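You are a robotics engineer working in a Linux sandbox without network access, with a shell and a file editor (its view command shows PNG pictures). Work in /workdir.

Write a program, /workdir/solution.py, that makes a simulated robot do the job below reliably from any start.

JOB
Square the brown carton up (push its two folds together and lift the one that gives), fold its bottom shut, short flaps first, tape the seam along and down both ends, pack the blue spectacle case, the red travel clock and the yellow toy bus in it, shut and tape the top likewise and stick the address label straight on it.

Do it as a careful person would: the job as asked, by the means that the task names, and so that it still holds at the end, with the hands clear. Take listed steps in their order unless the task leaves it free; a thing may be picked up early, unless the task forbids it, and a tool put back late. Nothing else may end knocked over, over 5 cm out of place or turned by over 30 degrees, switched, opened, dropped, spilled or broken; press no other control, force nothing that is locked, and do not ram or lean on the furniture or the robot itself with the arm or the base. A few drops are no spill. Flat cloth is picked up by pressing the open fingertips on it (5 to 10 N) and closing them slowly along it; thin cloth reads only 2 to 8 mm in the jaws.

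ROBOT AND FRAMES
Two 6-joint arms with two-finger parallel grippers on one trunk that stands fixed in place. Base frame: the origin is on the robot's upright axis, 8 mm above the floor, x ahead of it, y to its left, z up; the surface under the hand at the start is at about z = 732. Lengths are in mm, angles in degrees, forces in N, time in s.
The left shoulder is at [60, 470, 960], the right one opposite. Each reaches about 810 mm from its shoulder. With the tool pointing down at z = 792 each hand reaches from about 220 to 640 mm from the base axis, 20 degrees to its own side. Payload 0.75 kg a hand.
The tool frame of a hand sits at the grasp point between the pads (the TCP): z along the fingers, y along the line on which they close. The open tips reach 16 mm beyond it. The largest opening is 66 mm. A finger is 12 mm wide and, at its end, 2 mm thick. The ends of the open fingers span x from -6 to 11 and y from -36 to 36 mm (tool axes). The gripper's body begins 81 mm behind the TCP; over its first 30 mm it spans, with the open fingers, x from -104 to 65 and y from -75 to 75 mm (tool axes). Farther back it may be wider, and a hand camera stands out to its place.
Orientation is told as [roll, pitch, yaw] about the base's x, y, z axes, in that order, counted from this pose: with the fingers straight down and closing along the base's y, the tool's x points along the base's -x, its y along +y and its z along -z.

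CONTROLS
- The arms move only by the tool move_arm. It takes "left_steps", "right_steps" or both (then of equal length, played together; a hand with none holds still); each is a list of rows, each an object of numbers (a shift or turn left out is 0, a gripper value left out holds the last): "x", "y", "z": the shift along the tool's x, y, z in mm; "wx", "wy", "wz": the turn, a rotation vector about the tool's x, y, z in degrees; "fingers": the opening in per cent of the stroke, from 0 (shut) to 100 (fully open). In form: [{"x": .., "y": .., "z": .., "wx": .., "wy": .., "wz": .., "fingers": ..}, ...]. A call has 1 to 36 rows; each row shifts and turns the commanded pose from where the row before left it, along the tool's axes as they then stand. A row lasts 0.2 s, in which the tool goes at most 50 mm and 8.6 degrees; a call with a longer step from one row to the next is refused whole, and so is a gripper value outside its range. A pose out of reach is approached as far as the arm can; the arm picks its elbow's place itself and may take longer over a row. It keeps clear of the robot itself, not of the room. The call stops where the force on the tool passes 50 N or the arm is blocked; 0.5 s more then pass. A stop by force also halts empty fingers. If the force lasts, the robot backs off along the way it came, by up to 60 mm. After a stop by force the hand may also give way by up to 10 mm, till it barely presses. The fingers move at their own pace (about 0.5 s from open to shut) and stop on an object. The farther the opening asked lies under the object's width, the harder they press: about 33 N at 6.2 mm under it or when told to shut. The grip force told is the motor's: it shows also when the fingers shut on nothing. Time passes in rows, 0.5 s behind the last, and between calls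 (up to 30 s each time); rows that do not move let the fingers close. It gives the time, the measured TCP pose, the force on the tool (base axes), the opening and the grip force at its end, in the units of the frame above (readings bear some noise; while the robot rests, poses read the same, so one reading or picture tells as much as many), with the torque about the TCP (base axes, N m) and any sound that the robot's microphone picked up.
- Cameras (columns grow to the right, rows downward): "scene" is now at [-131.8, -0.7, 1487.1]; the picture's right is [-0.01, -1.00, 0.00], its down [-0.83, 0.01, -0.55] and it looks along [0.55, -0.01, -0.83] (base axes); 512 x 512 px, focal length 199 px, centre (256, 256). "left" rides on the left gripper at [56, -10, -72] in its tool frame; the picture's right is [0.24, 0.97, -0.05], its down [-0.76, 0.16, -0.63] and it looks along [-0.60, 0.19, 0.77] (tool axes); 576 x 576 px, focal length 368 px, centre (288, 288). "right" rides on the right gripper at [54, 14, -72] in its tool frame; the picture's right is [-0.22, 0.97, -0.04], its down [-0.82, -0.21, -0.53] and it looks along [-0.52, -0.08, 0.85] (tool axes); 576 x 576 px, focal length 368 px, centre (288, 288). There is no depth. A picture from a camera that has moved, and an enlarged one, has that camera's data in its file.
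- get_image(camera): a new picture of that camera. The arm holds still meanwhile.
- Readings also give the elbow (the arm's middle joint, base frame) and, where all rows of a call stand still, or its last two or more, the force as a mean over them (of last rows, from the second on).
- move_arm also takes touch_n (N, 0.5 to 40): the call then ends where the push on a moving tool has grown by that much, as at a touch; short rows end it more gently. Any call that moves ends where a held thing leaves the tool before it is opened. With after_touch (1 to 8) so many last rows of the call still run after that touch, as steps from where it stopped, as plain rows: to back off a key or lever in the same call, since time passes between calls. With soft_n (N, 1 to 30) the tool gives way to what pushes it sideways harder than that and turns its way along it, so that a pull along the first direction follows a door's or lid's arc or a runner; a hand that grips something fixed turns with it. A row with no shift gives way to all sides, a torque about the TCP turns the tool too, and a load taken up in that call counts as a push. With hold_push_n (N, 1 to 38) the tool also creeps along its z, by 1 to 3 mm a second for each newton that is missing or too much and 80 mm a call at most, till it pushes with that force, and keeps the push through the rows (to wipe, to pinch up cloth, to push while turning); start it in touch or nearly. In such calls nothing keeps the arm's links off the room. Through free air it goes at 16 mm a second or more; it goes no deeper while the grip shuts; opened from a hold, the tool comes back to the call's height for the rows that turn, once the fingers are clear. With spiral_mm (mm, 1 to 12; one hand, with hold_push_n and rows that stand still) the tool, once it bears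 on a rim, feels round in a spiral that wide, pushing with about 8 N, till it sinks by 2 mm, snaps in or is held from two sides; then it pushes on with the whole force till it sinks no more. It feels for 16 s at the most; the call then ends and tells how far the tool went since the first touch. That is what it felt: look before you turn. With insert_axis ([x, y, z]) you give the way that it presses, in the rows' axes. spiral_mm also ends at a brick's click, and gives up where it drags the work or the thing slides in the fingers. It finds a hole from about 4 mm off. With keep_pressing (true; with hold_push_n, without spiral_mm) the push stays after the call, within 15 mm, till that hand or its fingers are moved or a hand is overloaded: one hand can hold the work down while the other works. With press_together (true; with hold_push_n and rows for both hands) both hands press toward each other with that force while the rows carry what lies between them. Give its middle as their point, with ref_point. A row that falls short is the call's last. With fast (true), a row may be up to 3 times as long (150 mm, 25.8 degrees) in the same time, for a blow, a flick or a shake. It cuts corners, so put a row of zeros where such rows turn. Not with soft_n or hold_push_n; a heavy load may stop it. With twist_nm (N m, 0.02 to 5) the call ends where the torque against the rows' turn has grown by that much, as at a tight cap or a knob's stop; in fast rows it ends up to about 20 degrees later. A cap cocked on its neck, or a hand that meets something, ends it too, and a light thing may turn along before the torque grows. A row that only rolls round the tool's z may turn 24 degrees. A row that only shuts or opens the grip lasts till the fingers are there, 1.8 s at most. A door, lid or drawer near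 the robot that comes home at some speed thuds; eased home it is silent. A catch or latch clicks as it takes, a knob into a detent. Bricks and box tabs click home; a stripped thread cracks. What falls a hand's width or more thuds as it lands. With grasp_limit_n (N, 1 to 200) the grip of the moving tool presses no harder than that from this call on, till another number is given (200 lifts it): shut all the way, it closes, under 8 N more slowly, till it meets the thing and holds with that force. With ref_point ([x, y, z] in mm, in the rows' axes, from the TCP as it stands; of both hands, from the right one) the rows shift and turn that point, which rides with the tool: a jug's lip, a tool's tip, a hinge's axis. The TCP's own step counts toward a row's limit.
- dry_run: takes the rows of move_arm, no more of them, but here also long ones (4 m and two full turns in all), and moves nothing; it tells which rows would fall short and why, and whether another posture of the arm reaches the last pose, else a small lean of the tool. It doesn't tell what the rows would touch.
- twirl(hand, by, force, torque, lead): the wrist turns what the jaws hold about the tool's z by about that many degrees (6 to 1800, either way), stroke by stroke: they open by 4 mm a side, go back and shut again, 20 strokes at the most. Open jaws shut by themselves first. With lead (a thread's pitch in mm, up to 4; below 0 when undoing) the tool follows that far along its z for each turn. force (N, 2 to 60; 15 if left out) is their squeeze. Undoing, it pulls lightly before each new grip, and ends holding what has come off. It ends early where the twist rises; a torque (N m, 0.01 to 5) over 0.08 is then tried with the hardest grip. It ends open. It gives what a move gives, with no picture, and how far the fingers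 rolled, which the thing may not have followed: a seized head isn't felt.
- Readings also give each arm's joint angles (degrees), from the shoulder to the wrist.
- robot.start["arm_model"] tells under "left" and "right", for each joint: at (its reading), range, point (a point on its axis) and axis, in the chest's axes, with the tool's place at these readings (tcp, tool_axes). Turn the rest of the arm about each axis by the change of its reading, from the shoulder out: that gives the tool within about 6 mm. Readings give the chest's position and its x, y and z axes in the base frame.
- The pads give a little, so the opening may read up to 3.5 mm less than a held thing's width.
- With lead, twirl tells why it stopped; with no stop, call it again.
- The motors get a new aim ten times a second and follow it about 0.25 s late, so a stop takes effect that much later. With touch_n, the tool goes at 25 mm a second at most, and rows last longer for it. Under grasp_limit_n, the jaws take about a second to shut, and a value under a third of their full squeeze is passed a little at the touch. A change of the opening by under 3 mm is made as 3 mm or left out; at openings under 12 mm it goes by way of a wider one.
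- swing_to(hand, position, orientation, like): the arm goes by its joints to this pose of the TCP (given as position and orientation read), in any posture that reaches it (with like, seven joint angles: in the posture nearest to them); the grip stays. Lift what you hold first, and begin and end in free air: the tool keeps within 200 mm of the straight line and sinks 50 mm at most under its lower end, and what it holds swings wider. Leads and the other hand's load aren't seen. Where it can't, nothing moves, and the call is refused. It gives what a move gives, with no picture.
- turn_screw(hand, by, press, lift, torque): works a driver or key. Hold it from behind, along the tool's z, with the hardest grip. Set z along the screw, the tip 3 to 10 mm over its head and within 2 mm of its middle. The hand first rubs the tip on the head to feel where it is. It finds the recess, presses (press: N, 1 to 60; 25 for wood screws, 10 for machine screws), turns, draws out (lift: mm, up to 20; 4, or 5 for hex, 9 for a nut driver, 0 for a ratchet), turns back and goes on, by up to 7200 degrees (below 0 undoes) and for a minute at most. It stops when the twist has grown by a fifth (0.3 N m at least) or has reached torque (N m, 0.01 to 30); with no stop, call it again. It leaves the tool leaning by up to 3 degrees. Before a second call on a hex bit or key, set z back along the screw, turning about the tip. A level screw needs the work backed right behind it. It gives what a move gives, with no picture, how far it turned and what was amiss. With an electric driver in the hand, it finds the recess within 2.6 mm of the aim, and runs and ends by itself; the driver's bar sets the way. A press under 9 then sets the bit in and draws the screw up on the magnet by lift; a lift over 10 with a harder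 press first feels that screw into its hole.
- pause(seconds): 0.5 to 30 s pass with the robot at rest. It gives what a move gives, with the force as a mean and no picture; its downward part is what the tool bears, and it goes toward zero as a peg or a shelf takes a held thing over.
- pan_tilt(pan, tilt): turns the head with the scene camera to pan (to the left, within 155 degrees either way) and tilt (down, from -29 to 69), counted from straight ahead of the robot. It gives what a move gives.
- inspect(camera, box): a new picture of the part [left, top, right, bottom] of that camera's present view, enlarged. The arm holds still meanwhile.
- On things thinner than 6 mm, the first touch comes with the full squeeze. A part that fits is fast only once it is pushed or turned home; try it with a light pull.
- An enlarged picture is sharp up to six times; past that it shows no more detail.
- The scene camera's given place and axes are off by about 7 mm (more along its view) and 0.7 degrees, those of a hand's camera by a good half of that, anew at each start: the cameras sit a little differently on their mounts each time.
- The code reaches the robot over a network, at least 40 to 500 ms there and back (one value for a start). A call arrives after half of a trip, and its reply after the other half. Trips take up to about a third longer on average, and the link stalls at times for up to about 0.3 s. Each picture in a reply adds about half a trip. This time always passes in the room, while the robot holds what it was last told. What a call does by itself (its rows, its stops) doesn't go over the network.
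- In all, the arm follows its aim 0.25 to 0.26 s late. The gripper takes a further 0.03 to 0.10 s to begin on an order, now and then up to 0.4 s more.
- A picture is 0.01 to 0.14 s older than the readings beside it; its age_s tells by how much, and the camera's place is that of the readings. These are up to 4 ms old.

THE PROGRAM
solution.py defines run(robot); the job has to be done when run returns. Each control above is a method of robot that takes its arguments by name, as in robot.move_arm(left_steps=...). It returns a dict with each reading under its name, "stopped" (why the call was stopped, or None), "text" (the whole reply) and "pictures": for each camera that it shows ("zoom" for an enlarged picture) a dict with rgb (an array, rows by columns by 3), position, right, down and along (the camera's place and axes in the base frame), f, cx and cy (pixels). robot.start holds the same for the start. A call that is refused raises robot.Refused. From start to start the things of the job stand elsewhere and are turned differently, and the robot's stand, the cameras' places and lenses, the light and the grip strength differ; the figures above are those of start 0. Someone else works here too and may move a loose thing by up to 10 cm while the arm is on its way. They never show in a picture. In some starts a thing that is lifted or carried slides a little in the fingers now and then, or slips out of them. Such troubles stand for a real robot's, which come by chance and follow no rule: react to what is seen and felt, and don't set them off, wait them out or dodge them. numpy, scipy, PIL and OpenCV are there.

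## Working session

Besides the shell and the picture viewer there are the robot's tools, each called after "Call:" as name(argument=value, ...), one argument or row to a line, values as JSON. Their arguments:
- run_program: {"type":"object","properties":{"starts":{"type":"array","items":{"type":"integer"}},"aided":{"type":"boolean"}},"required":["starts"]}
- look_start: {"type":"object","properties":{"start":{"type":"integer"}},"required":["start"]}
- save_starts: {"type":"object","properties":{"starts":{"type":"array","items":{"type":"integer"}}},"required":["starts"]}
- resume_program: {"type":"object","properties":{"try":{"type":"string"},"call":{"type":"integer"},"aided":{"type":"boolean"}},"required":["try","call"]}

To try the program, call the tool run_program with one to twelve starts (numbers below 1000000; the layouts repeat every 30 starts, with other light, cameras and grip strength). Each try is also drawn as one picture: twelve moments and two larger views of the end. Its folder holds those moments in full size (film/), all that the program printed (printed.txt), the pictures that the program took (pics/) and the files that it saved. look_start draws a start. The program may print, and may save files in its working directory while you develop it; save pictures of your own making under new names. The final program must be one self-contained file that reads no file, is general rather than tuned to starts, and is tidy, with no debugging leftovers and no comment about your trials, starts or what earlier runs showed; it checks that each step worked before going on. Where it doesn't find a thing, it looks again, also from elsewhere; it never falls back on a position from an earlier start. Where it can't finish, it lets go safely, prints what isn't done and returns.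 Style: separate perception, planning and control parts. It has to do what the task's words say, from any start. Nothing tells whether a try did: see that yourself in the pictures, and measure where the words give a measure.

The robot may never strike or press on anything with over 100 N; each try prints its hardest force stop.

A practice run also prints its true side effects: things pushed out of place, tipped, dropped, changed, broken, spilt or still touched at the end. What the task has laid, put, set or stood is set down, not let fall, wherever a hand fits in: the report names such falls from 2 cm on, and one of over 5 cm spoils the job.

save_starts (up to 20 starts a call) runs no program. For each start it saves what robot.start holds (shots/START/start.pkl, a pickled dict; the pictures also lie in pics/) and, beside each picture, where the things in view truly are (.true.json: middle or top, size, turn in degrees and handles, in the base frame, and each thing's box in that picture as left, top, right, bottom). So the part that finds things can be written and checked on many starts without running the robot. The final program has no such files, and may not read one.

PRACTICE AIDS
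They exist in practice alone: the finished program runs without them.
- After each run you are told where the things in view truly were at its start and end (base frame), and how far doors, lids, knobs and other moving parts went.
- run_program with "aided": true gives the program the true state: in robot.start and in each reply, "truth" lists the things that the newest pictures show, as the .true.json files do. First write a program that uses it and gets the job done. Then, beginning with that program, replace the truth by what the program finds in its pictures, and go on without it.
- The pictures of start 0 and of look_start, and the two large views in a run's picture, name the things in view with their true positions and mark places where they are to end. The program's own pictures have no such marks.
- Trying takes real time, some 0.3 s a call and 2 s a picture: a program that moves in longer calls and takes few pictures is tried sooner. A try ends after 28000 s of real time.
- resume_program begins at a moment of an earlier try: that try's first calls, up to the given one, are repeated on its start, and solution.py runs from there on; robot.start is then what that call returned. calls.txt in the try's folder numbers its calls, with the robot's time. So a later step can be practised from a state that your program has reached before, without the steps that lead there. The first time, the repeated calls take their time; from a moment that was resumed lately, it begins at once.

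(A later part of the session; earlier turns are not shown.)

```bash
cd /workdir && for s in 2 14 4 7 13; do bash dev/s.sh 091_start$s spread_flaps | grep -B3 -m1 "^#[0-9]* release" | cut -c1-100 | tr '\n' ' '; echo; grep -o "spectacle case[^;]*let fall[^;]*" runs/091_start$s/*.txt; done; cd dev; cat > t1.py <<'E'
from cp import *
lib.log=lambda *a:None
for s in (2,14,4,7,13):
    j=load_job(f'091_start{s}','spread_flaps'); sc=j.scene
    p=plan_packing(sc,sc.things[CASE])
    if p:
        t,lean=p.option; w=packing_way(sc.carton,t,lean)[-1]
        print(s,lean,round(sc.table),f0(w.at(TIP)),f0(t.size), 'rail low', f0(sc.carton.base.local(hand_solids(w,55)[4])[np.argsort(hand_solids(w,55)[4][:,2])[:4]]))
E
OMP_NUM_THREADS=1 python3 t1.py; cd ..; ls runs/091_start5/cp_[56]* runs/091_start8/cp_1[0-3]*
```

```text
#292 pack_item L [389,-113,798] sf[1,1,-1] F[1,0,-1] w52 #293 set_down L [397,-122,783] sf[0,0,0] F[-2,6,-1] w52 #294 set_down L [398,-124,782] sf[-1,2,-4] F[0,0,1] w52 #295 release L [396,-122,776] sf[1,0,2] F[-2,7,0] w52 
#269 pack_item L [410,-77,796] sf[2,0,0] F[1,0,1] w57 #270 set_down L [420,-86,783] sf[0,0,-1] F[-3,4,0] w57 #271 set_down L [421,-88,782] sf[-1,3,-5] F[0,0,0] w57 #272 release L [421,-88,780] sf[0,2,-2] F[1,0,1] w57 
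#270 tow R [345,-164,874] sf[1,1,1] F[-1,-2,0] w40 #271 grasp R [346,-163,874] sf[0,0,1] F[-1,-2,0] w2 #272 tow R [336,-137,877] sf[-1,1,2] F[-1,-1,-1] w2 #273 release R [336,-137,877] sf[-1,1,2] F[-1,-2,-1] w2 
#236 set_down L [415,-93,776] sf[0,-1,3] F[-2,1,-1] w51 #237 set_down L [416,-93,774] sf[0,0,1] F[-1,-1,0] w51 #238 set_down L [416,-93,768] sf[-1,-1,1] F[-3,5,3] w51 #239 release L [417,-93,769] sf[-2,0,1] F[-1,1,1] w51 
#259 tow L [389,-34,864] sf[0,-1,0] F[1,0,0] w40 #260 grasp L [388,-34,863] sf[0,-1,2] F[0,0,1] w2 #261 tow L [456,-20,868] sf[1,-1,1] F[-4,3,-2] w2 #262 release L [457,-21,868] sf[1,-1,0] F[-4,3,0] w2 
2 28 731 [397, -122, 767] [149, 54, 36] rail low [[-35, -66, 105], [-2, -69, 122], [-35, 82, 126], [-50, -70, 133]]
14 24 733 [421, -85, 766] [159, 57, 36] rail low [[-37, -67, 106], [-3, -69, 121], [-37, 82, 127], [-50, -71, 135]]
4 28 743 [437, -101, 779] [160, 58, 37] rail low [[-35, -66, 105], [-2, -69, 122], [-35, 82, 126], [-50, -70, 133]]
7 24 741 [416, -93, 774] [144, 52, 37] rail low [[-37, -67, 106], [-3, -69, 121], [-37, 82, 127], [-50, -71, 135]]
13 20 735 [350, -99, 765] [141, 51, 36] rail low [[-33, -67, 106], [2, -69, 118], [-33, 81, 127], [-44, -71, 135]]
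runs/091_start5/cp_5.pkl
runs/091_start5/cp_54.pkl
runs/091_start5/cp_55.pkl
runs/091_start5/cp_56.pkl
runs/091_start5/cp_57.pkl
runs/091_start5/cp_58.pkl
runs/091_start5/cp_6.pkl
runs/091_start5/cp_61.pkl
runs/091_start8/cp_109.pkl
runs/091_start8/cp_112.pkl
runs/091_start8/cp_130.pkl
runs/091_start8/cp_132.pkl
```

```bash
cd /workdir && cat > tmp/e.py <<'E'
import sys; sys.path.insert(0,'/workdir/dev')
from sub import *
sub('n_',"""        borne = np.clip(arm.shortfall[2], -3, 0) - 3
        for height in np.arange(slide, -5, -5):
            if not self.rig.move(step=6, **{side: pose.shifted(height * UP)}) or arm.shortfall[2] < borne:
                break
""","""        shortfall, force = np.clip(arm.shortfall[2], -3, 0), arm.force[2]
        for height in np.arange(slide, -5, -5):
            moved = self.rig.move(step=6, **{side: pose.shifted(height * UP)})
            if not moved or shortfall - arm.shortfall[2] > (3 if arm.force[2] > force + 3 else 7):
                break
""")
E
python3 tmp/e.py; cat > tmp/x8.py <<'E'
def only(job):
    job.square_up() if job.scene.carton.lying else job.shut_bottom()
E
python3 build.py only 091_start5 58 091_start8 130 tmp/x8.py; grep -n "^#5[789]\|^#13[01]" runs/091_start5/log.txt runs/091_start8/log.txt | cut -c1-80 | head
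```

```text
/workdir/runs/091_start5 []
/workdir/runs/091_start8 []
runs/091_start5/log.txt:30:#57 t=108 view genexpr<survey bw=178 [360.0, -204.0, 
runs/091_start5/log.txt:32:#58 t=108 view look_at_carton<_look2 bw=178 [360.0, -
runs/091_start5/log.txt:34:#59 t=108 view look_at_carton<_look2 bw=178 [360.0, -
runs/091_start5/log.txt:115:#130 advance L [301,28,785] sf[3,3,1] F[0,-3,6] w0
runs/091_start5/log.txt:116:#131 advance L [306,37,785] sf[3,2,1] F[-1,1,6] w0
runs/091_start8/log.txt:29:#57 touch_table L [414,98,810] sf[1,2,-1] F[0,0,-2] w
runs/091_start8/log.txt:30:#59 t=97 view survey<<lambda>    
runs/091_start8/log.txt:108:#131 t=292 view look_at_carton<_look2 lbf=7 rbf=70 [
```

Call:
resume_program(
  try="091_start5",
  call=58,
  aided=true,
)

```text
start 5: the program ran to its end; ended at 739 s after 232 calls; force stops 0; side effects: none; picture: runs/099_start5/film.png
truly, at the start (base frame, mm): brown carton middle [360.0, -204.0, 747.0], turned -89.0 degrees; blue spectacle case middle [367.0, 181.0, 764.0], turned -167.0 degrees; brown carton inside top [315.0, -205.0, 819.0], turned -89.0 degrees; red travel clock middle [522.0, 252.0, 758.0], turned -119.0 degrees; yellow toy bus middle [310.0, -5.0, 764.0], turned 15.0 degrees; address label middle [515.0, -9.0, 821.0], turned -69.0 degrees; brown carton left top flap middle [442.0, -168.0, 754.0], turned to 0.0 degrees (shut 90.0, open 0.0); brown carton front top flap middle [446.0, -203.0, 747.0], turned to 0.0 degrees (shut 90.0, open 0.0); brown carton left wall middle [359.0, -169.0, 754.0], turned to 2.0 degrees (shut 90.0, open 0.0); brown carton back wall middle [362.0, -344.0, 756.0], turned to 178.0 degrees (shut 90.0, open 0.0); brown carton back top flap middle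 [448.0, -343.0, 756.0], turned to 0.0 degrees (shut 90.0, open 0.0); brown carton left bottom flap middle [277.0, -170.0, 754.0], turned to 0.0 degrees (shut 90.0, open 0.0); brown carton front bottom flap middle [274.0, -205.0, 747.0], turned to 0.0 degrees (shut 90.0, open 0.0); brown carton back bottom flap middle [276.0, -345.0, 756.0], turned to 0.0 degrees (shut 90.0, open 0.0); label feeder middle [539.0, 1.0, 783.0], turned -69.0 degrees; parcel leaflet middle [719.0, -317.0, 878.0], turned -85.0 degrees
truly, at the end (base frame, mm): brown carton middle [335.0, 156.0, 748.0], turned -91.0 degrees; blue spectacle case middle [584.0, 199.0, 764.0], turned -118.0 degrees; brown carton inside top [290.0, 156.0, 819.0], turned -91.0 degrees; red travel clock middle [522.0, 252.0, 758.0], turned -119.0 degrees; yellow toy bus middle [386.0, 300.0, 764.0], turned 8.0 degrees; address label middle [515.0, -9.0, 821.0], turned -69.0 degrees; brown carton left wall middle [335.0, 201.0, 787.0], turned to 30.1 degrees (shut 90.0, open 0.0); brown carton left bottom flap middle [253.0, 203.0, 786.0], turned to 0.3 degrees (shut 90.0, open 0.0); brown carton left top flap middle [418.0, 199.0, 787.0], turned to 0.3 degrees (shut 90.0, open 0.0); brown carton back wall middle [332.0, 35.0, 822.0], turned to 149.9 degrees (shut 90.0, open 0.0); brown carton right wall middle [331.0, -11.0, 783.0], turned to 30.1 degrees (shut 90.0, open 0.0); brown carton back bottom flap middle [246.0, 36.0, 821.0], turned to 0.6 degrees (shut 90.0, open 0.0); brown carton back top flap middle [418.0, 33.0, 822.0], turned to 0.2 degrees (shut 90.0, open 0.0); brown carton right bottom flap middle [249.0, -9.0, 783.0], turned to -0.1 degrees (shut 90.0, open 0.0); brown carton front bottom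 flap middle [248.0, 157.0, 748.0], turned to 1.2 degrees (shut 90.0, open 0.0); brown carton right top flap middle [414.0, -12.0, 784.0], turned to -0.1 degrees (shut 90.0, open 0.0)
truly, parts that move: brown carton left top flap turns from 90 (shut) to 0 (open) degrees: 0 at the start, -0.2 to 0.3 on the way, 0.3 at the end; brown carton front top flap turns from 90 (shut) to 0 (open) degrees: 0 at the start, 0 to 1.3 on the way, 0.7 at the end; brown carton left wall turns from 90 (shut) to 0 (open) degrees: 2 at the start, 2 to 99.3 on the way, 30.1 at the end; brown carton back wall turns from 90 (shut) to 0 (open) degrees: 178 at the start, 80.7 to 178 on the way, 149.9 at the end; brown carton back top flap turns from 90 (shut) to 0 (open) degrees: 0 at the start, 0 to 0.5 on the way, 0.2 at the end; brown carton left bottom flap turns from 90 (shut) to 0 (open) degrees: 0 at the start, -0.1 to 0.9 on the way, 0.3 at the end; brown carton front bottom flap turns from 90 (shut) to 0 (open) degrees: 0 at the start, 0 to 1.2 on the way, 1.2 at the end; brown carton back bottom flap turns from 90 (shut) to 0 (open) degrees: 0 at the start, 0 to 0.6 on the way, 0.6 at the end
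Once more, since the carton does not stay square.
Once more, since the carton does not stay square.
Once more, since the carton does not stay square.
Once more, since the carton does not stay square.
Once more, since the carton does not stay square.
Once more, since the carton does not stay square.
Once more, since the carton does not stay square.
FAILED only #290 Trouble('the flat carton is out of reach')
```

Call:
resume_program(
  try="091_start8",
  call=130,
  aided=true,
)

```text
start 8: the program ran to its end; ended at 517 s after 99 calls; force stops 0; side effects: none; picture: runs/100_start8/film.png
truly, at the start (base frame, mm): blue spectacle case middle [570.0, 256.0, 751.0], turned 130.0 degrees; brown carton inside top [393.0, -150.0, 807.0], turned -91.0 degrees; red travel clock middle [433.0, 32.0, 746.0], turned 152.0 degrees; yellow toy bus middle [473.0, 128.0, 752.0], turned 114.0 degrees; address label middle [580.0, 30.0, 808.0], turned -97.0 degrees; brown carton left bottom flap middle [356.0, -114.0, 741.0], turned to 0.0 degrees (shut 90.0, open 0.0); brown carton front bottom flap middle [351.0, -149.0, 735.0], turned to 0.0 degrees (shut 90.0, open 0.0); brown carton left wall middle [438.0, -116.0, 741.0], turned to 2.0 degrees (shut 90.0, open 0.0); brown carton back bottom flap middle [348.0, -289.0, 744.0], turned to 0.0 degrees (shut 90.0, open 0.0); brown carton back wall middle [434.0, -291.0, 744.0], turned to 178.0 degrees (shut 90.0, open 0.0); brown carton left top flap middle [520.0, -118.0, 741.0], turned to 0.0 degrees (shut 90.0, open 0.0); brown carton front top flap middle [523.0, -153.0, 735.0], turned to 0.0 degrees (shut 90.0, open 0.0); brown carton back top flap middle [520.0, -293.0, 744.0], turned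 to 0.0 degrees (shut 90.0, open 0.0); label feeder middle [606.0, 27.0, 771.0], turned -97.0 degrees
truly, at the end (base frame, mm): brown carton middle [380.0, -172.0, 855.0], turned -40.0 degrees; blue spectacle case middle [570.0, 256.0, 751.0], turned 130.0 degrees; red travel clock middle [459.0, 325.0, 746.0], turned 78.0 degrees; yellow toy bus middle [473.0, 128.0, 752.0], turned 114.0 degrees; address label middle [580.0, 30.0, 808.0], turned -97.0 degrees; red tape gun middle [474.0, -637.0, 762.0], turned -48.0 degrees; brown carton front bottom flap middle [397.0, -153.0, 930.0], turned to 45.3 degrees (shut 90.0, open 0.0)
truly, parts that move: brown carton left bottom flap turns from 90 (shut) to 0 (open) degrees: 0 at the start, 0 to 159.7 on the way, 88.6 at the end; brown carton front bottom flap turns from 90 (shut) to 0 (open) degrees: 0 at the start, -1.5 to 90.3 on the way, 45.3 at the end; brown carton left wall turns from 90 (shut) to 0 (open) degrees: 2 at the start, 2 to 135 on the way, 87.2 at the end; brown carton back bottom flap turns from 90 (shut) to 0 (open) degrees: 0 at the start, -17.5 to 90.4 on the way, 48.8 at the end; brown carton back wall turns from 90 (shut) to 0 (open) degrees: 178 at the start, 45 to 178 on the way, 92.8 at the end; brown carton left top flap turns from 90 (shut) to 0 (open) degrees: 0 at the start, 0 to 0 on the way, -0 at the end; brown carton front top flap turns from 90 (shut) to 0 (open) degrees: 0 at the start, -0.4 to 1.8 on the way, -0.4 at the end; brown carton back top flap turns from 90 (shut) to 0 (open) degrees: 0 at the start, 0 to 1.8 on the way, 0.8 at the end
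Once more, since a thing is not where it was.
Once more, since a short flap did not go in.
```

```bash
cd /workdir; bash dev/s.sh 099_start5 | cut -c1-140 | tail -12; bash dev/l.sh 100_start8 | grep -v "set_down\|release\|withdraw\|grasp\|carry_by" | cut -c1-140 | head -50
```

```text
#286 press_folds R [306,-27,849] sf[14,15,29] F[-1,-3,1] w44
#287 press_folds R [309,35,825] sf[12,8,19] F[0,-2,0] w44
#288 overbend R [319,-69,955] sf[-1,1,0] F[1,0,0] w44
#289 t=732 view [335,156,748] -91 0
  carton q=0.35 len=3254 [329,155,747] yaw -90.9 corner 30.7 [0,0,0,0]
PRINT Once more,since the carton does not stay square.
#290 t=732 view [335,156,748] -91 0
  carton q=0.35 len=3324 [329,155,747] yaw -90.8 corner 30.7 [0,0,0,0]
room 0.85 [-7,-140,1]
<run_path>.Trouble: the flat carton is out of reach

PRINT FAILED only #290 Trouble('the flat carton is out of reach')
## 100_start8
resumed at 130
#133 t=301 view bbf=-4 bw=94 lbf=7 lw=86 rbf=70 rw=86 [465,-290,855] -37 90
  carton q=0.21 len=2853 [470,-292,854] yaw -38.1 corner 89 [-1,90,-5,90]
PRINT Once more,since a thing is not where it was.
#134 back_off R [508,-203,971] sf[2,-3,0] F[-4,-2,0] w0
site [410,-110,-44]
#138 t=313 view bbf=-4 bw=94 lbf=7 lw=86 rbf=70 rw=86 [465,-290,855] -37 90
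  carton q=0.21 len=3324 [470,-292,854] yaw -38.1 corner 89 [-1,90,-5,90]
#139 tow R [469,-294,939] sf[0,2,-1] F[0,0,1] w40
#141 tow R [360,-162,942] sf[-1,1,0] F[-2,-2,0] w2
#144 tow R [357,-162,998] sf[1,0,1] F[0,0,-2] w40
#146 t=331 view  [355,-160,855] -44 90
  carton q=0.26 len=3585 [355,-158,854] yaw -44 corner 85 [-2,74,-6,113]
#149 t=344 view bbf=-4 bw=94 lbf=7 lw=86 rbf=70 rw=86 [355,-160,855] -44 90
  carton q=0.27 len=2998 [355,-158,854] yaw -44 corner 85 [-2,74,-6,113]
#150 push_through L [319,-15,944] sf[0,-1,1] F[1,0,1] w0 R [504,-195,948] sf[2,-1,-3] F[4,2,0] w0
#151 push_through L [328,-22,945] sf[0,-3,2] F[-1,3,0] w0 R [496,-187,949] sf[1,-1,-2] F[5,2,1] w0
#152 push_through L [329,-22,938] sf[-1,-1,0] F[1,-1,0] w0 R [497,-186,945] sf[1,-3,-7] F[1,0,1] w0
#153 push_through L [344,-40,934] sf[1,-1,2] F[-2,3,-1] w0 R [481,-169,939] sf[-1,-2,-2] F[4,2,0] w0
#154 push_through L [340,-34,922] sf[0,-1,1] F[2,-3,0] w45 R [486,-175,923] sf[0,-2,0] F[0,0,1] w46
#155 push_through L [338,-35,914] sf[0,0,-4] F[1,-3,0] w66 R [488,-177,914] sf[-1,-2,-4] F[1,1,7] w66
#156 push_through L [338,-37,901] sf[2,1,-3] F[-2,3,4] w65 R [490,-177,909] sf[-6,1,-11] F[3,0,15] w66
#157 push_through L [338,-34,858] sf[3,-3,8] F[0,-1,2] w66 R [483,-174,864] sf[2,-2,2] F[1,0,3] w66
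#158 push_through L [336,-31,853] sf[3,-4,13] F[2,-2,-1] w66 R [484,-179,861] sf[3,1,5] F[-3,-2,1] w66
#159 bend_flaps L [335,-30,853] sf[4,-4,13] F[1,-1,-1] w19 R [484,-179,861] sf[3,1,5] F[-4,-3,0] w19
#160 bend_flaps L [335,-31,853] sf[3,-3,13] F[1,-4,-1] w66 R [484,-179,860] sf[3,1,6] F[-2,-1,0] w66
#161 bend_flaps L [344,-38,970] sf[1,-2,3] F[-2,4,-1] w66 R [481,-171,975] sf[0,-1,-3] F[-4,-3,-1] w66
#164 t=371 view rbf=73 [460,-266,855] -45 90
  carton q=0.31 len=3161 [461,-265,854] yaw -45 corner 87 [-3,75,-6,7]
site [410,-110,-44]
#166 t=379 view bbf=-4 bw=93 lbf=7 lw=87 rbf=73 rw=87 [460,-266,855] -45 90
  carton q=0.31 len=3453 [461,-265,854] yaw -45 corner 87 [-3,75,-6,7]
#167 tow R [460,-266,940] sf[0,0,-1] F[0,0,0] w40
#169 tow R [356,-160,942] sf[0,0,1] F[2,2,0] w2
#172 tow R [355,-162,999] sf[0,0,0] F[0,0,-2] w40
#174 t=396 view  [358,-161,855] -44 90
  carton q=0.32 len=3692 [359,-159,854] yaw -44.5 corner 86.5 [-3,75,-5,7]
#177 t=409 view bbf=-4 bw=94 lbf=7 lw=86 rbf=73 rw=86 [358,-161,855] -44 90
  carton q=0.30 len=3065 [359,-159,854] yaw -44.5 corner 86.5 [-3,75,-5,7]
#178 push_through L [322,-16,943] sf[1,0,2] F[0,-1,1] w0 R [505,-201,891] sf[0,-2,-2] F[1,0,1] w0
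#179 push_through L [332,-23,944] sf[0,-1,3] F[-2,3,-1] w0 R [492,-188,891] sf[-1,-1,-2] F[4,3,0] w0
#180 push_through L [331,-23,936] sf[0,-1,2] F[0,0,0] w0 R [492,-188,891] sf[-1,-1,-2] F[4,1,1] w0
#181 push_through L [345,-40,934] sf[4,-2,3] F[-4,6,1] w0 R [490,-188,892] sf[0,-1,-3] F[4,-2,1] w0
#182 push_through L [353,-52,929] sf[6,1,0] F[-5,6,4] w0 R [493,-191,892] sf[-2,2,-3] F[6,-1,-1] w0
#183 push_through L [359,-59,919] sf[6,2,-1] F[-3,3,6] w0 R [493,-191,893] sf[-2,2,-4] F[4,0,0] w0
#184 push_through L [363,-59,904] sf[5,0,3] F[-1,2,5] w0 R [491,-189,892] sf[-1,0,-3] F[2,0,-1] w0
#185 push_through L [363,-59,895] sf[5,0,2] F[0,0,5] w0 R [491,-189,892] sf[-1,0,-3] F[2,0,-1] w0
#186 push_through L [363,-58,894] sf[3,0,3] F[1,-4,4] w0 R [491,-188,893] sf[0,-1,-4] F[1,0,0] w0
#187 bend_flaps L [371,-61,978] sf[1,-2,3] F[-2,4,-1] w0 R [509,-198,971] sf[0,0,0] F[-5,-3,-1] w0
```

```bash
cd /workdir; bash dev/s.sh 099_start5 | grep -A8 "^span" | cut -c1-140 | head -30;  bash dev/s.sh 091_start8 | grep -A7 "^span" | cut -c1-140 | tail -7; bash dev/s.sh 091_start4 | grep -A7 "^span" | cut -c1-140 | tail -7
```

```text
span 13 0.7
#69 press_folds L [356,-92,753] sf[-2,1,1] F[2,4,-3] w14 R [360,-381,869] sf[-1,1,-3] F[-1,-7,6] w44
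#70 press_folds L [348,-158,752] sf[7,7,2] F[-2,4,1] w14 R [357,-363,887] sf[2,-5,-1] F[-1,-1,3] w44
#71 press_folds L [347,-159,753] sf[8,8,2] F[0,0,0] w14 R [357,-362,886] sf[2,-5,-1] F[2,2,18] w44
#72 overbend L [357,-43,894] sf[-4,1,-3] F[3,-2,1] w14
#73 press_folds R [342,-330,862] sf[16,3,16] F[-2,0,0] w44
#74 press_folds R [346,-273,834] sf[11,2,11] F[-1,-1,0] w44
#75 overbend R [359,-384,953] sf[0,2,2] F[1,0,-1] w44
#76 t=169 view [332,-105,747] -83 0
--
span 13 -7.9
#130 press_folds L [318,-56,756] sf[2,5,-2] F[0,3,-2] w14 R [355,-332,864] sf[2,-5,0] F[1,-3,1] w44
#131 press_folds L [323,-82,752] sf[1,1,3] F[0,2,-2] w14 R [348,-294,879] sf[4,-2,4] F[-1,-3,2] w44
#132 press_folds L [322,-82,751] sf[2,0,3] F[0,1,0] w14 R [342,-298,870] sf[11,2,13] F[2,-2,2] w44
#133 !! move_arm  ['heard: thud']
#133 overbend L [312,29,891] sf[-3,-1,1] F[2,-1,-1] w14
#134 press_folds R [330,-262,859] sf[17,7,17] F[-1,-2,0] w44
#135 press_folds R [327,-203,830] sf[13,3,11] F[0,-1,0] w44
#136 overbend R [355,-311,950] sf[-1,1,2] F[1,0,-2] w44
--
span 13 -13.4
#149 press_folds L [314,29,757] sf[3,8,-3] F[0,2,-3] w14 R [348,-245,862] sf[6,-5,1] F[0,0,-2] w44
#150 press_folds L [319,5,751] sf[2,1,3] F[0,3,-1] w14 R [344,-208,880] sf[4,0,3] F[-2,-5,1] w44
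#151 press_folds L [319,6,751] sf[2,1,3] F[0,1,-1] w14 R [337,-214,867] sf[11,6,16] F[1,-1,2] w44
#152 !! move_arm  ['heard: thud']
#152 overbend L [310,113,888] sf[-3,2,3] F[1,-2,-1] w14
#153 press_folds R [327,-177,855] sf[16,10,20] F[-1,-2,1] w44
#154 press_folds R [323,-120,827] sf[14,8,14] F[-2,-1,0] w44
#155 overbend R [350,-223,951] sf[0,1,1] F[0,0,-2] w44
--
#72 press_folds L [436,-31,737] sf[1,-2,5] F[2,4,-3] w14 R [430,-320,859] sf[-2,-2,-5] F[-1,-5,4] w44
#73 press_folds L [400,-131,742] sf[9,7,1] F[-2,4,0] w14 R [400,-330,874] sf[3,-9,-1] F[-2,0,5] w44
#74 press_folds L [399,-132,743] sf[10,9,0] F[-3,5,2] w14 R [399,-330,874] sf[4,-10,-1] F[1,1,14] w45
#75 overbend L [414,-14,878] sf[-1,0,2] F[1,-2,0] w14
#76 press_folds R [402,-243,837] sf[4,0,-5] F[-3,-6,20] w44
#77 overbend R [402,-354,941] sf[1,0,1] F[0,0,-1] w44
#78 t=152 view [412,-236,735] -89 0
#119 press_folds L [342,112,749] sf[3,-1,2] F[0,3,-3] w14 R [341,-172,871] sf[1,-6,-4] F[-2,-4,1] w44
#120 press_folds L [342,16,751] sf[2,5,0] F[0,6,1] w14 R [339,-196,885] sf[4,0,1] F[-3,-7,6] w44
#121 press_folds L [343,16,751] sf[1,5,0] F[0,2,0] w14 R [339,-195,885] sf[4,0,1] F[1,-2,14] w44
#122 overbend L [346,129,886] sf[-1,2,2] F[2,-1,0] w14
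#123 press_folds R [338,-99,847] sf[5,0,-2] F[-1,-4,16] w44
#124 overbend R [341,-211,954] sf[1,1,2] F[0,0,0] w44
#125 t=247 view [347,-72,744] -91 0
```

```bash
cd /workdir && cat > tmp/x8.py <<'E'
def _ob(self, grips, carton):
    def snap():
        self.rig.raw_view(carton.base.at((100,0,90)),220); log('   ',*[f"{h} {f0(x.tip)} F{f0(x.force)}" for h,x in self.arms.items()], truth_line(self.rig.robot.fresh))
    right = {'right': grips['right']}
    backed = {'left': BACKSTOP, **right}
    self.press_folds({'left': BACKSTOP._replace(lean=grips['left'].lean), **right}, carton, [HALF_OPEN], 7)
    carton = plan_bending_place(self.scene, carton, grips['right'], self.scene.boxes()).option or carton
    self.press_folds(backed, carton, (HALF_OPEN, 75, PAST_SQUARE), 7, down=2); snap()
    self.press_folds(backed, carton, [PAST_SQUARE], 5, down=20); snap()
    for away in ((5, 20), (20, 100), (110, 140)):
        self.rig.move(left=BACKSTOP.pose(carton, *away)); snap()
    for c in (95,100,108):
        self.press_folds(right, carton, [c], 3, down=20, step=6); snap()
    raise Trouble('end')
Squaring.overbend=_ob
E
python3 build.py square_up 091_start5 58 tmp/x8.py
```

```text
/workdir/runs/091_start5 []
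```

Call:
resume_program(
  try="091_start5",
  call=58,
  aided=true,
)

```text
start 5: the program ran to its end; ended at 168 s after 27 calls; force stops 0; side effects: wj carton back is still touched; picture: runs/101_start5/film.png
truly, at the start (base frame, mm): brown carton middle [360.0, -204.0, 747.0], turned -89.0 degrees; blue spectacle case middle [367.0, 181.0, 764.0], turned -167.0 degrees; brown carton inside top [315.0, -205.0, 819.0], turned -89.0 degrees; red travel clock middle [522.0, 252.0, 758.0], turned -119.0 degrees; yellow toy bus middle [310.0, -5.0, 764.0], turned 15.0 degrees; address label middle [515.0, -9.0, 821.0], turned -69.0 degrees; brown carton left top flap middle [442.0, -168.0, 754.0], turned to 0.0 degrees (shut 90.0, open 0.0); brown carton front top flap middle [446.0, -203.0, 747.0], turned to 0.0 degrees (shut 90.0, open 0.0); brown carton left wall middle [359.0, -169.0, 754.0], turned to 2.0 degrees (shut 90.0, open 0.0); brown carton back wall middle [362.0, -344.0, 756.0], turned to 178.0 degrees (shut 90.0, open 0.0); brown carton back top flap middle [448.0, -343.0, 756.0], turned to 0.0 degrees (shut 90.0, open 0.0); brown carton left bottom flap middle [277.0, -170.0, 754.0], turned to 0.0 degrees (shut 90.0, open 0.0); brown carton front bottom flap middle [274.0, -205.0, 747.0], turned to 0.0 degrees (shut 90.0, open 0.0); brown carton back bottom flap middle [276.0, -345.0, 756.0], turned to 0.0 degrees (shut 90.0, open 0.0); label feeder middle [539.0, 1.0, 783.0], turned -69.0 degrees; parcel leaflet middle [719.0, -317.0, 878.0], turned -85.0 degrees
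truly, at the end (base frame, mm): brown carton middle [341.0, -163.0, 747.0], turned -88.0 degrees; blue spectacle case middle [367.0, 181.0, 764.0], turned -167.0 degrees; brown carton inside top [297.0, -165.0, 819.0], turned -88.0 degrees; red travel clock middle [522.0, 252.0, 758.0], turned -119.0 degrees; yellow toy bus middle [310.0, -5.0, 764.0], turned 15.0 degrees; address label middle [515.0, -9.0, 821.0], turned -69.0 degrees; brown carton back wall middle [345.0, -253.0, 859.0], turned to 129.8 degrees (shut 90.0, open 0.0); brown carton right bottom flap middle [265.0, -318.0, 802.0], turned to -0.0 degrees (shut 90.0, open 0.0); brown carton back bottom flap middle [259.0, -256.0, 859.0], turned to 0.0 degrees (shut 90.0, open 0.0); brown carton left wall middle [339.0, -102.0, 804.0], turned to 50.2 degrees (shut 90.0, open 0.0); brown carton back top flap middle [431.0, -249.0, 859.0], turned to 0.0 degrees (shut 90.0, open 0.0); brown carton left top flap middle [421.0, -98.0, 804.0], turned to 0.0 degrees (shut 90.0, open 0.0); brown carton left bottom flap middle [257.0, -105.0, 804.0], turned to -0.0 degrees (shut 90.0, open 0.0); label feeder middle [539.0, 1.0, 783.0], turned -69.0 degrees; brown carton front bottom flap middle [255.0, -167.0, 747.0], turned to 0.0 degrees (shut 90.0, open 0.0); red tape gun middle [434.0, -556.0, 775.0], turned -20.0 degrees
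truly, parts that move: brown carton left top flap turns from 90 (shut) to 0 (open) degrees: 0 at the start, 0 to 0 on the way, 0 at the end; brown carton front top flap turns from 90 (shut) to 0 (open) degrees: 0 at the start, 0 to 0.3 on the way, 0.3 at the end; brown carton left wall turns from 90 (shut) to 0 (open) degrees: 2 at the start, 2 to 99.9 on the way, 50.2 at the end; brown carton back wall turns from 90 (shut) to 0 (open) degrees: 178 at the start, 80.1 to 178 on the way, 129.8 at the end; brown carton back top flap turns from 90 (shut) to 0 (open) degrees: 0 at the start, 0 to 0 on the way, 0 at the end; brown carton left bottom flap turns from 90 (shut) to 0 (open) degrees: 0 at the start, 0 to 0 on the way, -0 at the end; brown carton front bottom flap turns from 90 (shut) to 0 (open) degrees: 0 at the start, 0 to 0 on the way, 0 at the end; brown carton back bottom flap turns from 90 (shut) to 0 (open) degrees: 0 at the start, 0 to 0 on the way, 0 at the end
FAILED square_up #85 Trouble('end')
```

```bash
cd /workdir && grep "^    left" runs/101_start5/log.txt | sed 's/, /,/g; s/\.0//g' | cut -c1-170; python3 dev/mont.py 4 330 runs/101_start5/p*_raw.png
```

```text
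    left [347,-158,753] F[-1,3,1] right [357,-361,886] F[-1,-2,3] bw=81 lw=99 rw=99 [356,-273,747] -90 0
    left [347,-159,753] F[1,-1,-1] right [357,-361,886] F[1,2,18] bw=80 lw=100 rw=100 [356,-274,747] -90 0
    left [357,-147,775] F[3,-4,-1] right [357,-361,886] F[1,2,17] bw=80 lw=100 rw=100 [356,-274,747] -90 0
    left [355,-132,853] F[3,-3,-2] right [356,-361,886] F[1,0,17] bw=80 lw=100 rw=100 [356,-274,747] -90 0
    left [357,-42,892] F[2,-3,0] right [356,-361,886] F[1,1,16] bw=80 lw=100 rw=100 [356,-274,747] -90 0
    left [356,-41,891] F[2,-3,0] right [348,-359,873] F[0,0,1] bw=128 lw=52 [343,-173,747] -88 0
    left [356,-41,891] F[2,-3,-1] right [345,-348,869] F[0,-2,0] bw=128 lw=52 [343,-173,747] -88 0
    left [356,-41,891] F[2,-4,0] right [342,-330,863] F[-1,0,-1] bw=130 lw=50 [341,-163,747] -88 0
```

View /workdir/tmp/m.png

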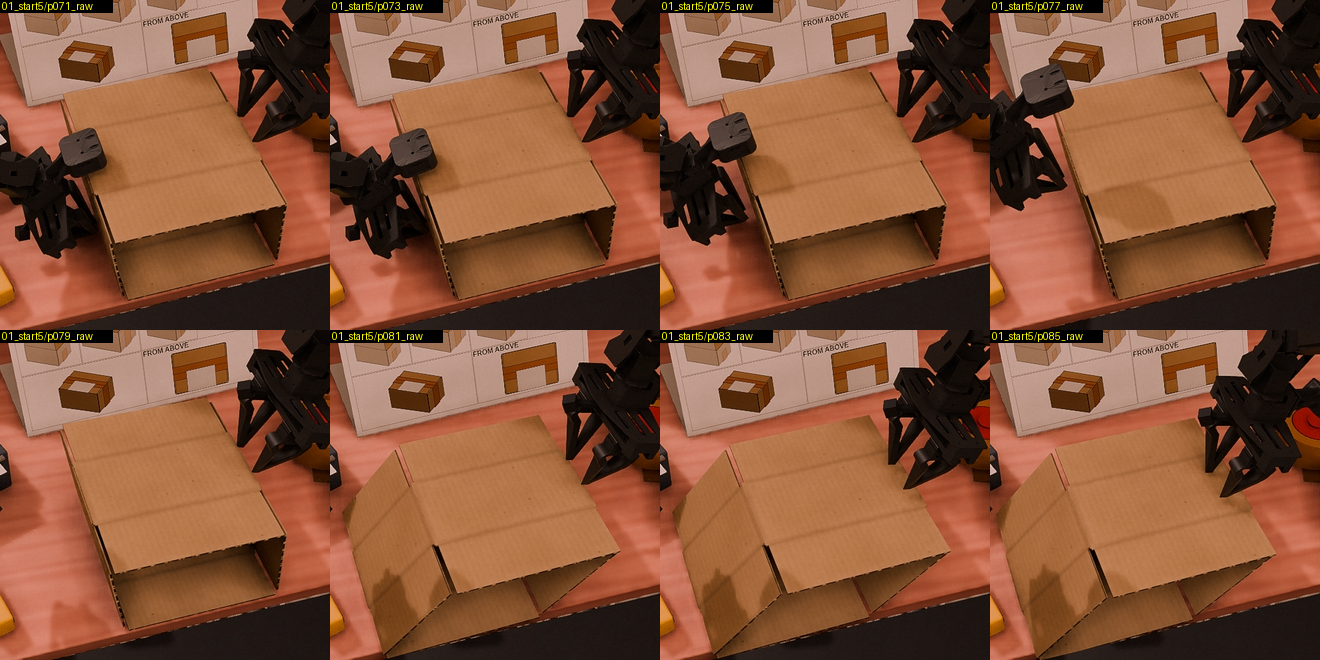

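```bash
cd /workdir && wc -l src/*.py && cat src/p_job.py
```

```text
   164 src/a_geom.py
   177 src/b_robot.py
   178 src/c_picture.py
   179 src/d_match.py
   181 src/e_things.py
   137 src/f_carton.py
   213 src/g_scene.py
   139 src/h_plan.py
   240 src/i_plan_steps.py
   354 src/j_plan_flaps.py
   128 src/k_plan_pack.py
    79 src/l_plan_gun.py
   173 src/m_control.py
   293 src/n_hands.py
   124 src/o_gun.py
   131 src/p_job.py
   220 src/q_job.py
   198 src/r_job.py
    44 src/y_main.py
    93 src/z_dev.py
  3445 total
class Squaring(GunHandling):
    """Opening the flat carton into a square tube."""

    undercut = 2.5      # how far under the right fold's crease the fingertips' edges take it

    def find_lying_carton(self):
        """Find the carton, however far it is open."""
        carton = self.find_carton(self.scene.carton, shear=90)
        return self.find_carton(carton._replace(corner=FLAT), shear=0) if FLAT < carton.corner < 7 else carton

    def slide_flat_carton(self, place):
        """With both hands, or a part of the way with the right hand where the left cannot reach."""
        carton, boxes = self.scene.carton, self.scene.boxes()
        plans, other_hand = {}, []
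        for side in SIDES:
            plans[side] = plan_drag(side, dragged_at(carton, side), dragged_at(place, side), boxes + other_hand)
            other_hand = [box for pose in plans[side].option or [] for box in hand_boxes(pose)]
        if plans['left'].slack < 0.5:
            place = carton._replace(base=carton.base.toward(place.base, 0.7))
            spots = [dragged_at(each, 'left').toward(dragged_at(each), 0.6) for each in (carton, place)]
            plans = {'right': plan_drag('right', *spots, boxes)}
        if not plans['right']:
            raise Trouble('the flat carton is out of reach')
        self.drag({side: plan.option for side, plan in plans.items()})
        self.scene.carton = place

    def make_room(self):
        """Bring the flat carton to where both hands can open it, with what is in the way put aside."""
        for _ in range(14):
            carton = self.find_lying_carton()
            plan = plan_flat_place(self.scene)
            if plan.slack < 0.4 and not self.gun_is_out:
                better = plan_flat_place(self.scene.imagined(without=GUN))
                if better.slack > 1.5 * plan.slack:
                    self.lay_gun_aside(better.option[0].base.at((LENGTH + WIDTH) * EX))
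                    continue
            place, in_the_way = plan.needed
            log('room', round(plan.slack, 2), f0([*(dragged_at(place).p - dragged_at(carton).p)[:2], place.base.yaw - carton.base.yaw]), *[k.name.split()[1] for k in in_the_way])
            if in_the_way:
                self.put_aside(in_the_way[0])
            elif place is not carton:
                self.slide_flat_carton(place)
            else:
                return carton
        return self.find_lying_carton()

    def press_folds(self, grips, carton, corners, force, down=0.0, step=10):
        """Lead the folds through some shapes of the carton while pushing them together.

        Till the carton is half open, the left fingertips also bear on the table."""
        goals = {side: [] for side in grips}
        for corner in corners:
            shape = carton._replace(corner=max(corner, carton.corner))
            push = force * shape.tube.R @ unit(LENGTH * EX + WIDTH * shape.across)
            pushes = {'left': push * (1, 1, 0) - 8 * UP * (corner < HALF_OPEN), 'right': -push - down * UP}
            for side, grip in grips.items():
                goals[side].append(Goal(grip.pose(shape), None, pushes[side]))
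        if not self.rig.move(step=step, rest=1, **goals):
            raise Mishap('the hands were stopped at the folds')

    def take_folds(self, grips, carton):
        """Feel for the table beside both folds, and slide the carton up against the left fingertips."""
        poses = {side: grip.pose(carton, 6, -6) for side, grip in grips.items()}
        self.rig.move(step=6, rest=1, **{side: [pose, Goal(pose, None, -4 * UP)] for side, pose in poses.items()})
        edges = {side: grip.edge(self.arms[side].pose) for side, grip in grips.items()}
        rises = {side: max(edges[side][2] - grip.edge(poses[side])[2], -3) for side, grip in grips.items()}
        if max(rises.values()) > 5:
            raise Mishap('a finger came down on the carton')
        left, right = grips['left']._replace(rise=rises['left']), grips['right']._replace(rise=rises['right'] - self.undercut)
        slid = carton._replace(base=carton.base @ upright(carton.base.local(edges['left'])[0], 0, 0, 0))
        height = right.pose(slid).p[2]
        for _ in range(3):
            self.rig.move(step=3, right=[right.pose(carton, 6), right.pose(slid, -2)])
            error = self.arms['right'].pose.p[2] - height
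            log('height', round(error, 1))
            if abs(error) < 1:
                break
            right = right._replace(rise=right.rise - error)
        grips = {'left': left, 'right': right}
        self.press_folds(grips, slid, [FLAT], 8, step=4)
        return grips, slid

    def open_folds(self, grips, carton):
        """Push the folds together and lift the right one, harder and harder till it gives."""
        opened = carton._replace(corner=max(carton.corner, 42))
        for force in (13, 17, 21):
            self.press_folds(grips, carton, [13], force, step=6)
            self.press_folds(grips, carton, [opened.corner], 9)
            span = norm(np.subtract(*(grip.edge(self.arms[side].pose) for side, grip in grips.items())))
            excess = span - norm(LENGTH * EX + WIDTH * opened.across)
            log('span', force, round(excess, 1))
            if abs(excess) < 14:
                return
            if excess < 0:
                break
        else:
            self.press_folds(grips, carton, [FLAT], 5)
        self.undercut = np.clip(self.undercut - 1.3 * np.sign(excess), 0, 5)
        ways = {side: self.arms[side].pose.shifted(-SIDES[side] * 6 * carton.base.R[:, 0]) for side in SIDES}
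        self.rig.move(step=10, **{side: [pose.shifted(3 * UP), pose.shifted(60 * UP)] for side, pose in ways.items()})
        raise Mishap('the folds do not give' if excess > 0 else 'a fold has slipped off the fingertips')

    def overbend(self, grips, carton):
        """Carry the right fold on, far past square, since the creases spring back."""
        right = {'right': grips['right']}
        backed = {'left': BACKSTOP, **right}
        self.press_folds({'left': BACKSTOP._replace(lean=grips['left'].lean), **right}, carton, [HALF_OPEN], 7)
        carton = plan_bending_place(self.scene, carton, grips['right'], self.scene.boxes()).option or carton
        self.scene.carton = carton._replace(corner=80.0)
        self.press_folds(backed, carton, (HALF_OPEN, 75, PAST_SQUARE), 7, down=2)
        self.press_folds(backed, carton, [PAST_SQUARE], 5, down=20)
        self.rig.move(left=[BACKSTOP.pose(carton, *away) for away in ((5, 20), (20, 100), (110, 140))])
        self.press_folds(right, carton, [108], 3, down=20, step=6)
        self.press_folds(right, carton, (120, OVERBENT), 4, down=12)
        self.rig.move(step=10, right=[grips['right'].pose(carton._replace(corner=corner), 0, up)
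                                      for corner, up in ((125, 0), (110, 0), (95, 3), (85, 10), (85, 70))])

    @persistent
    def square_up(self):
        planned = self.make_room()
        grips = plan_opening(planned, self.scene.boxes()).needed
        self.travel_both({side: Goal(grip.pose(planned, 12, 35), FOLD_WIDTHS[side]) for side, grip in grips.items()})
        carton = self.find_carton(planned, shear=0)
        self.check_unmoved(carton.base, planned.base)
        grips, carton = self.take_folds(grips, carton)
        self.open_folds(grips, carton)
        self.overbend(grips, carton)
        if self.find_lying_carton().corner < 70:
            raise Mishap('the carton does not stay square')
```

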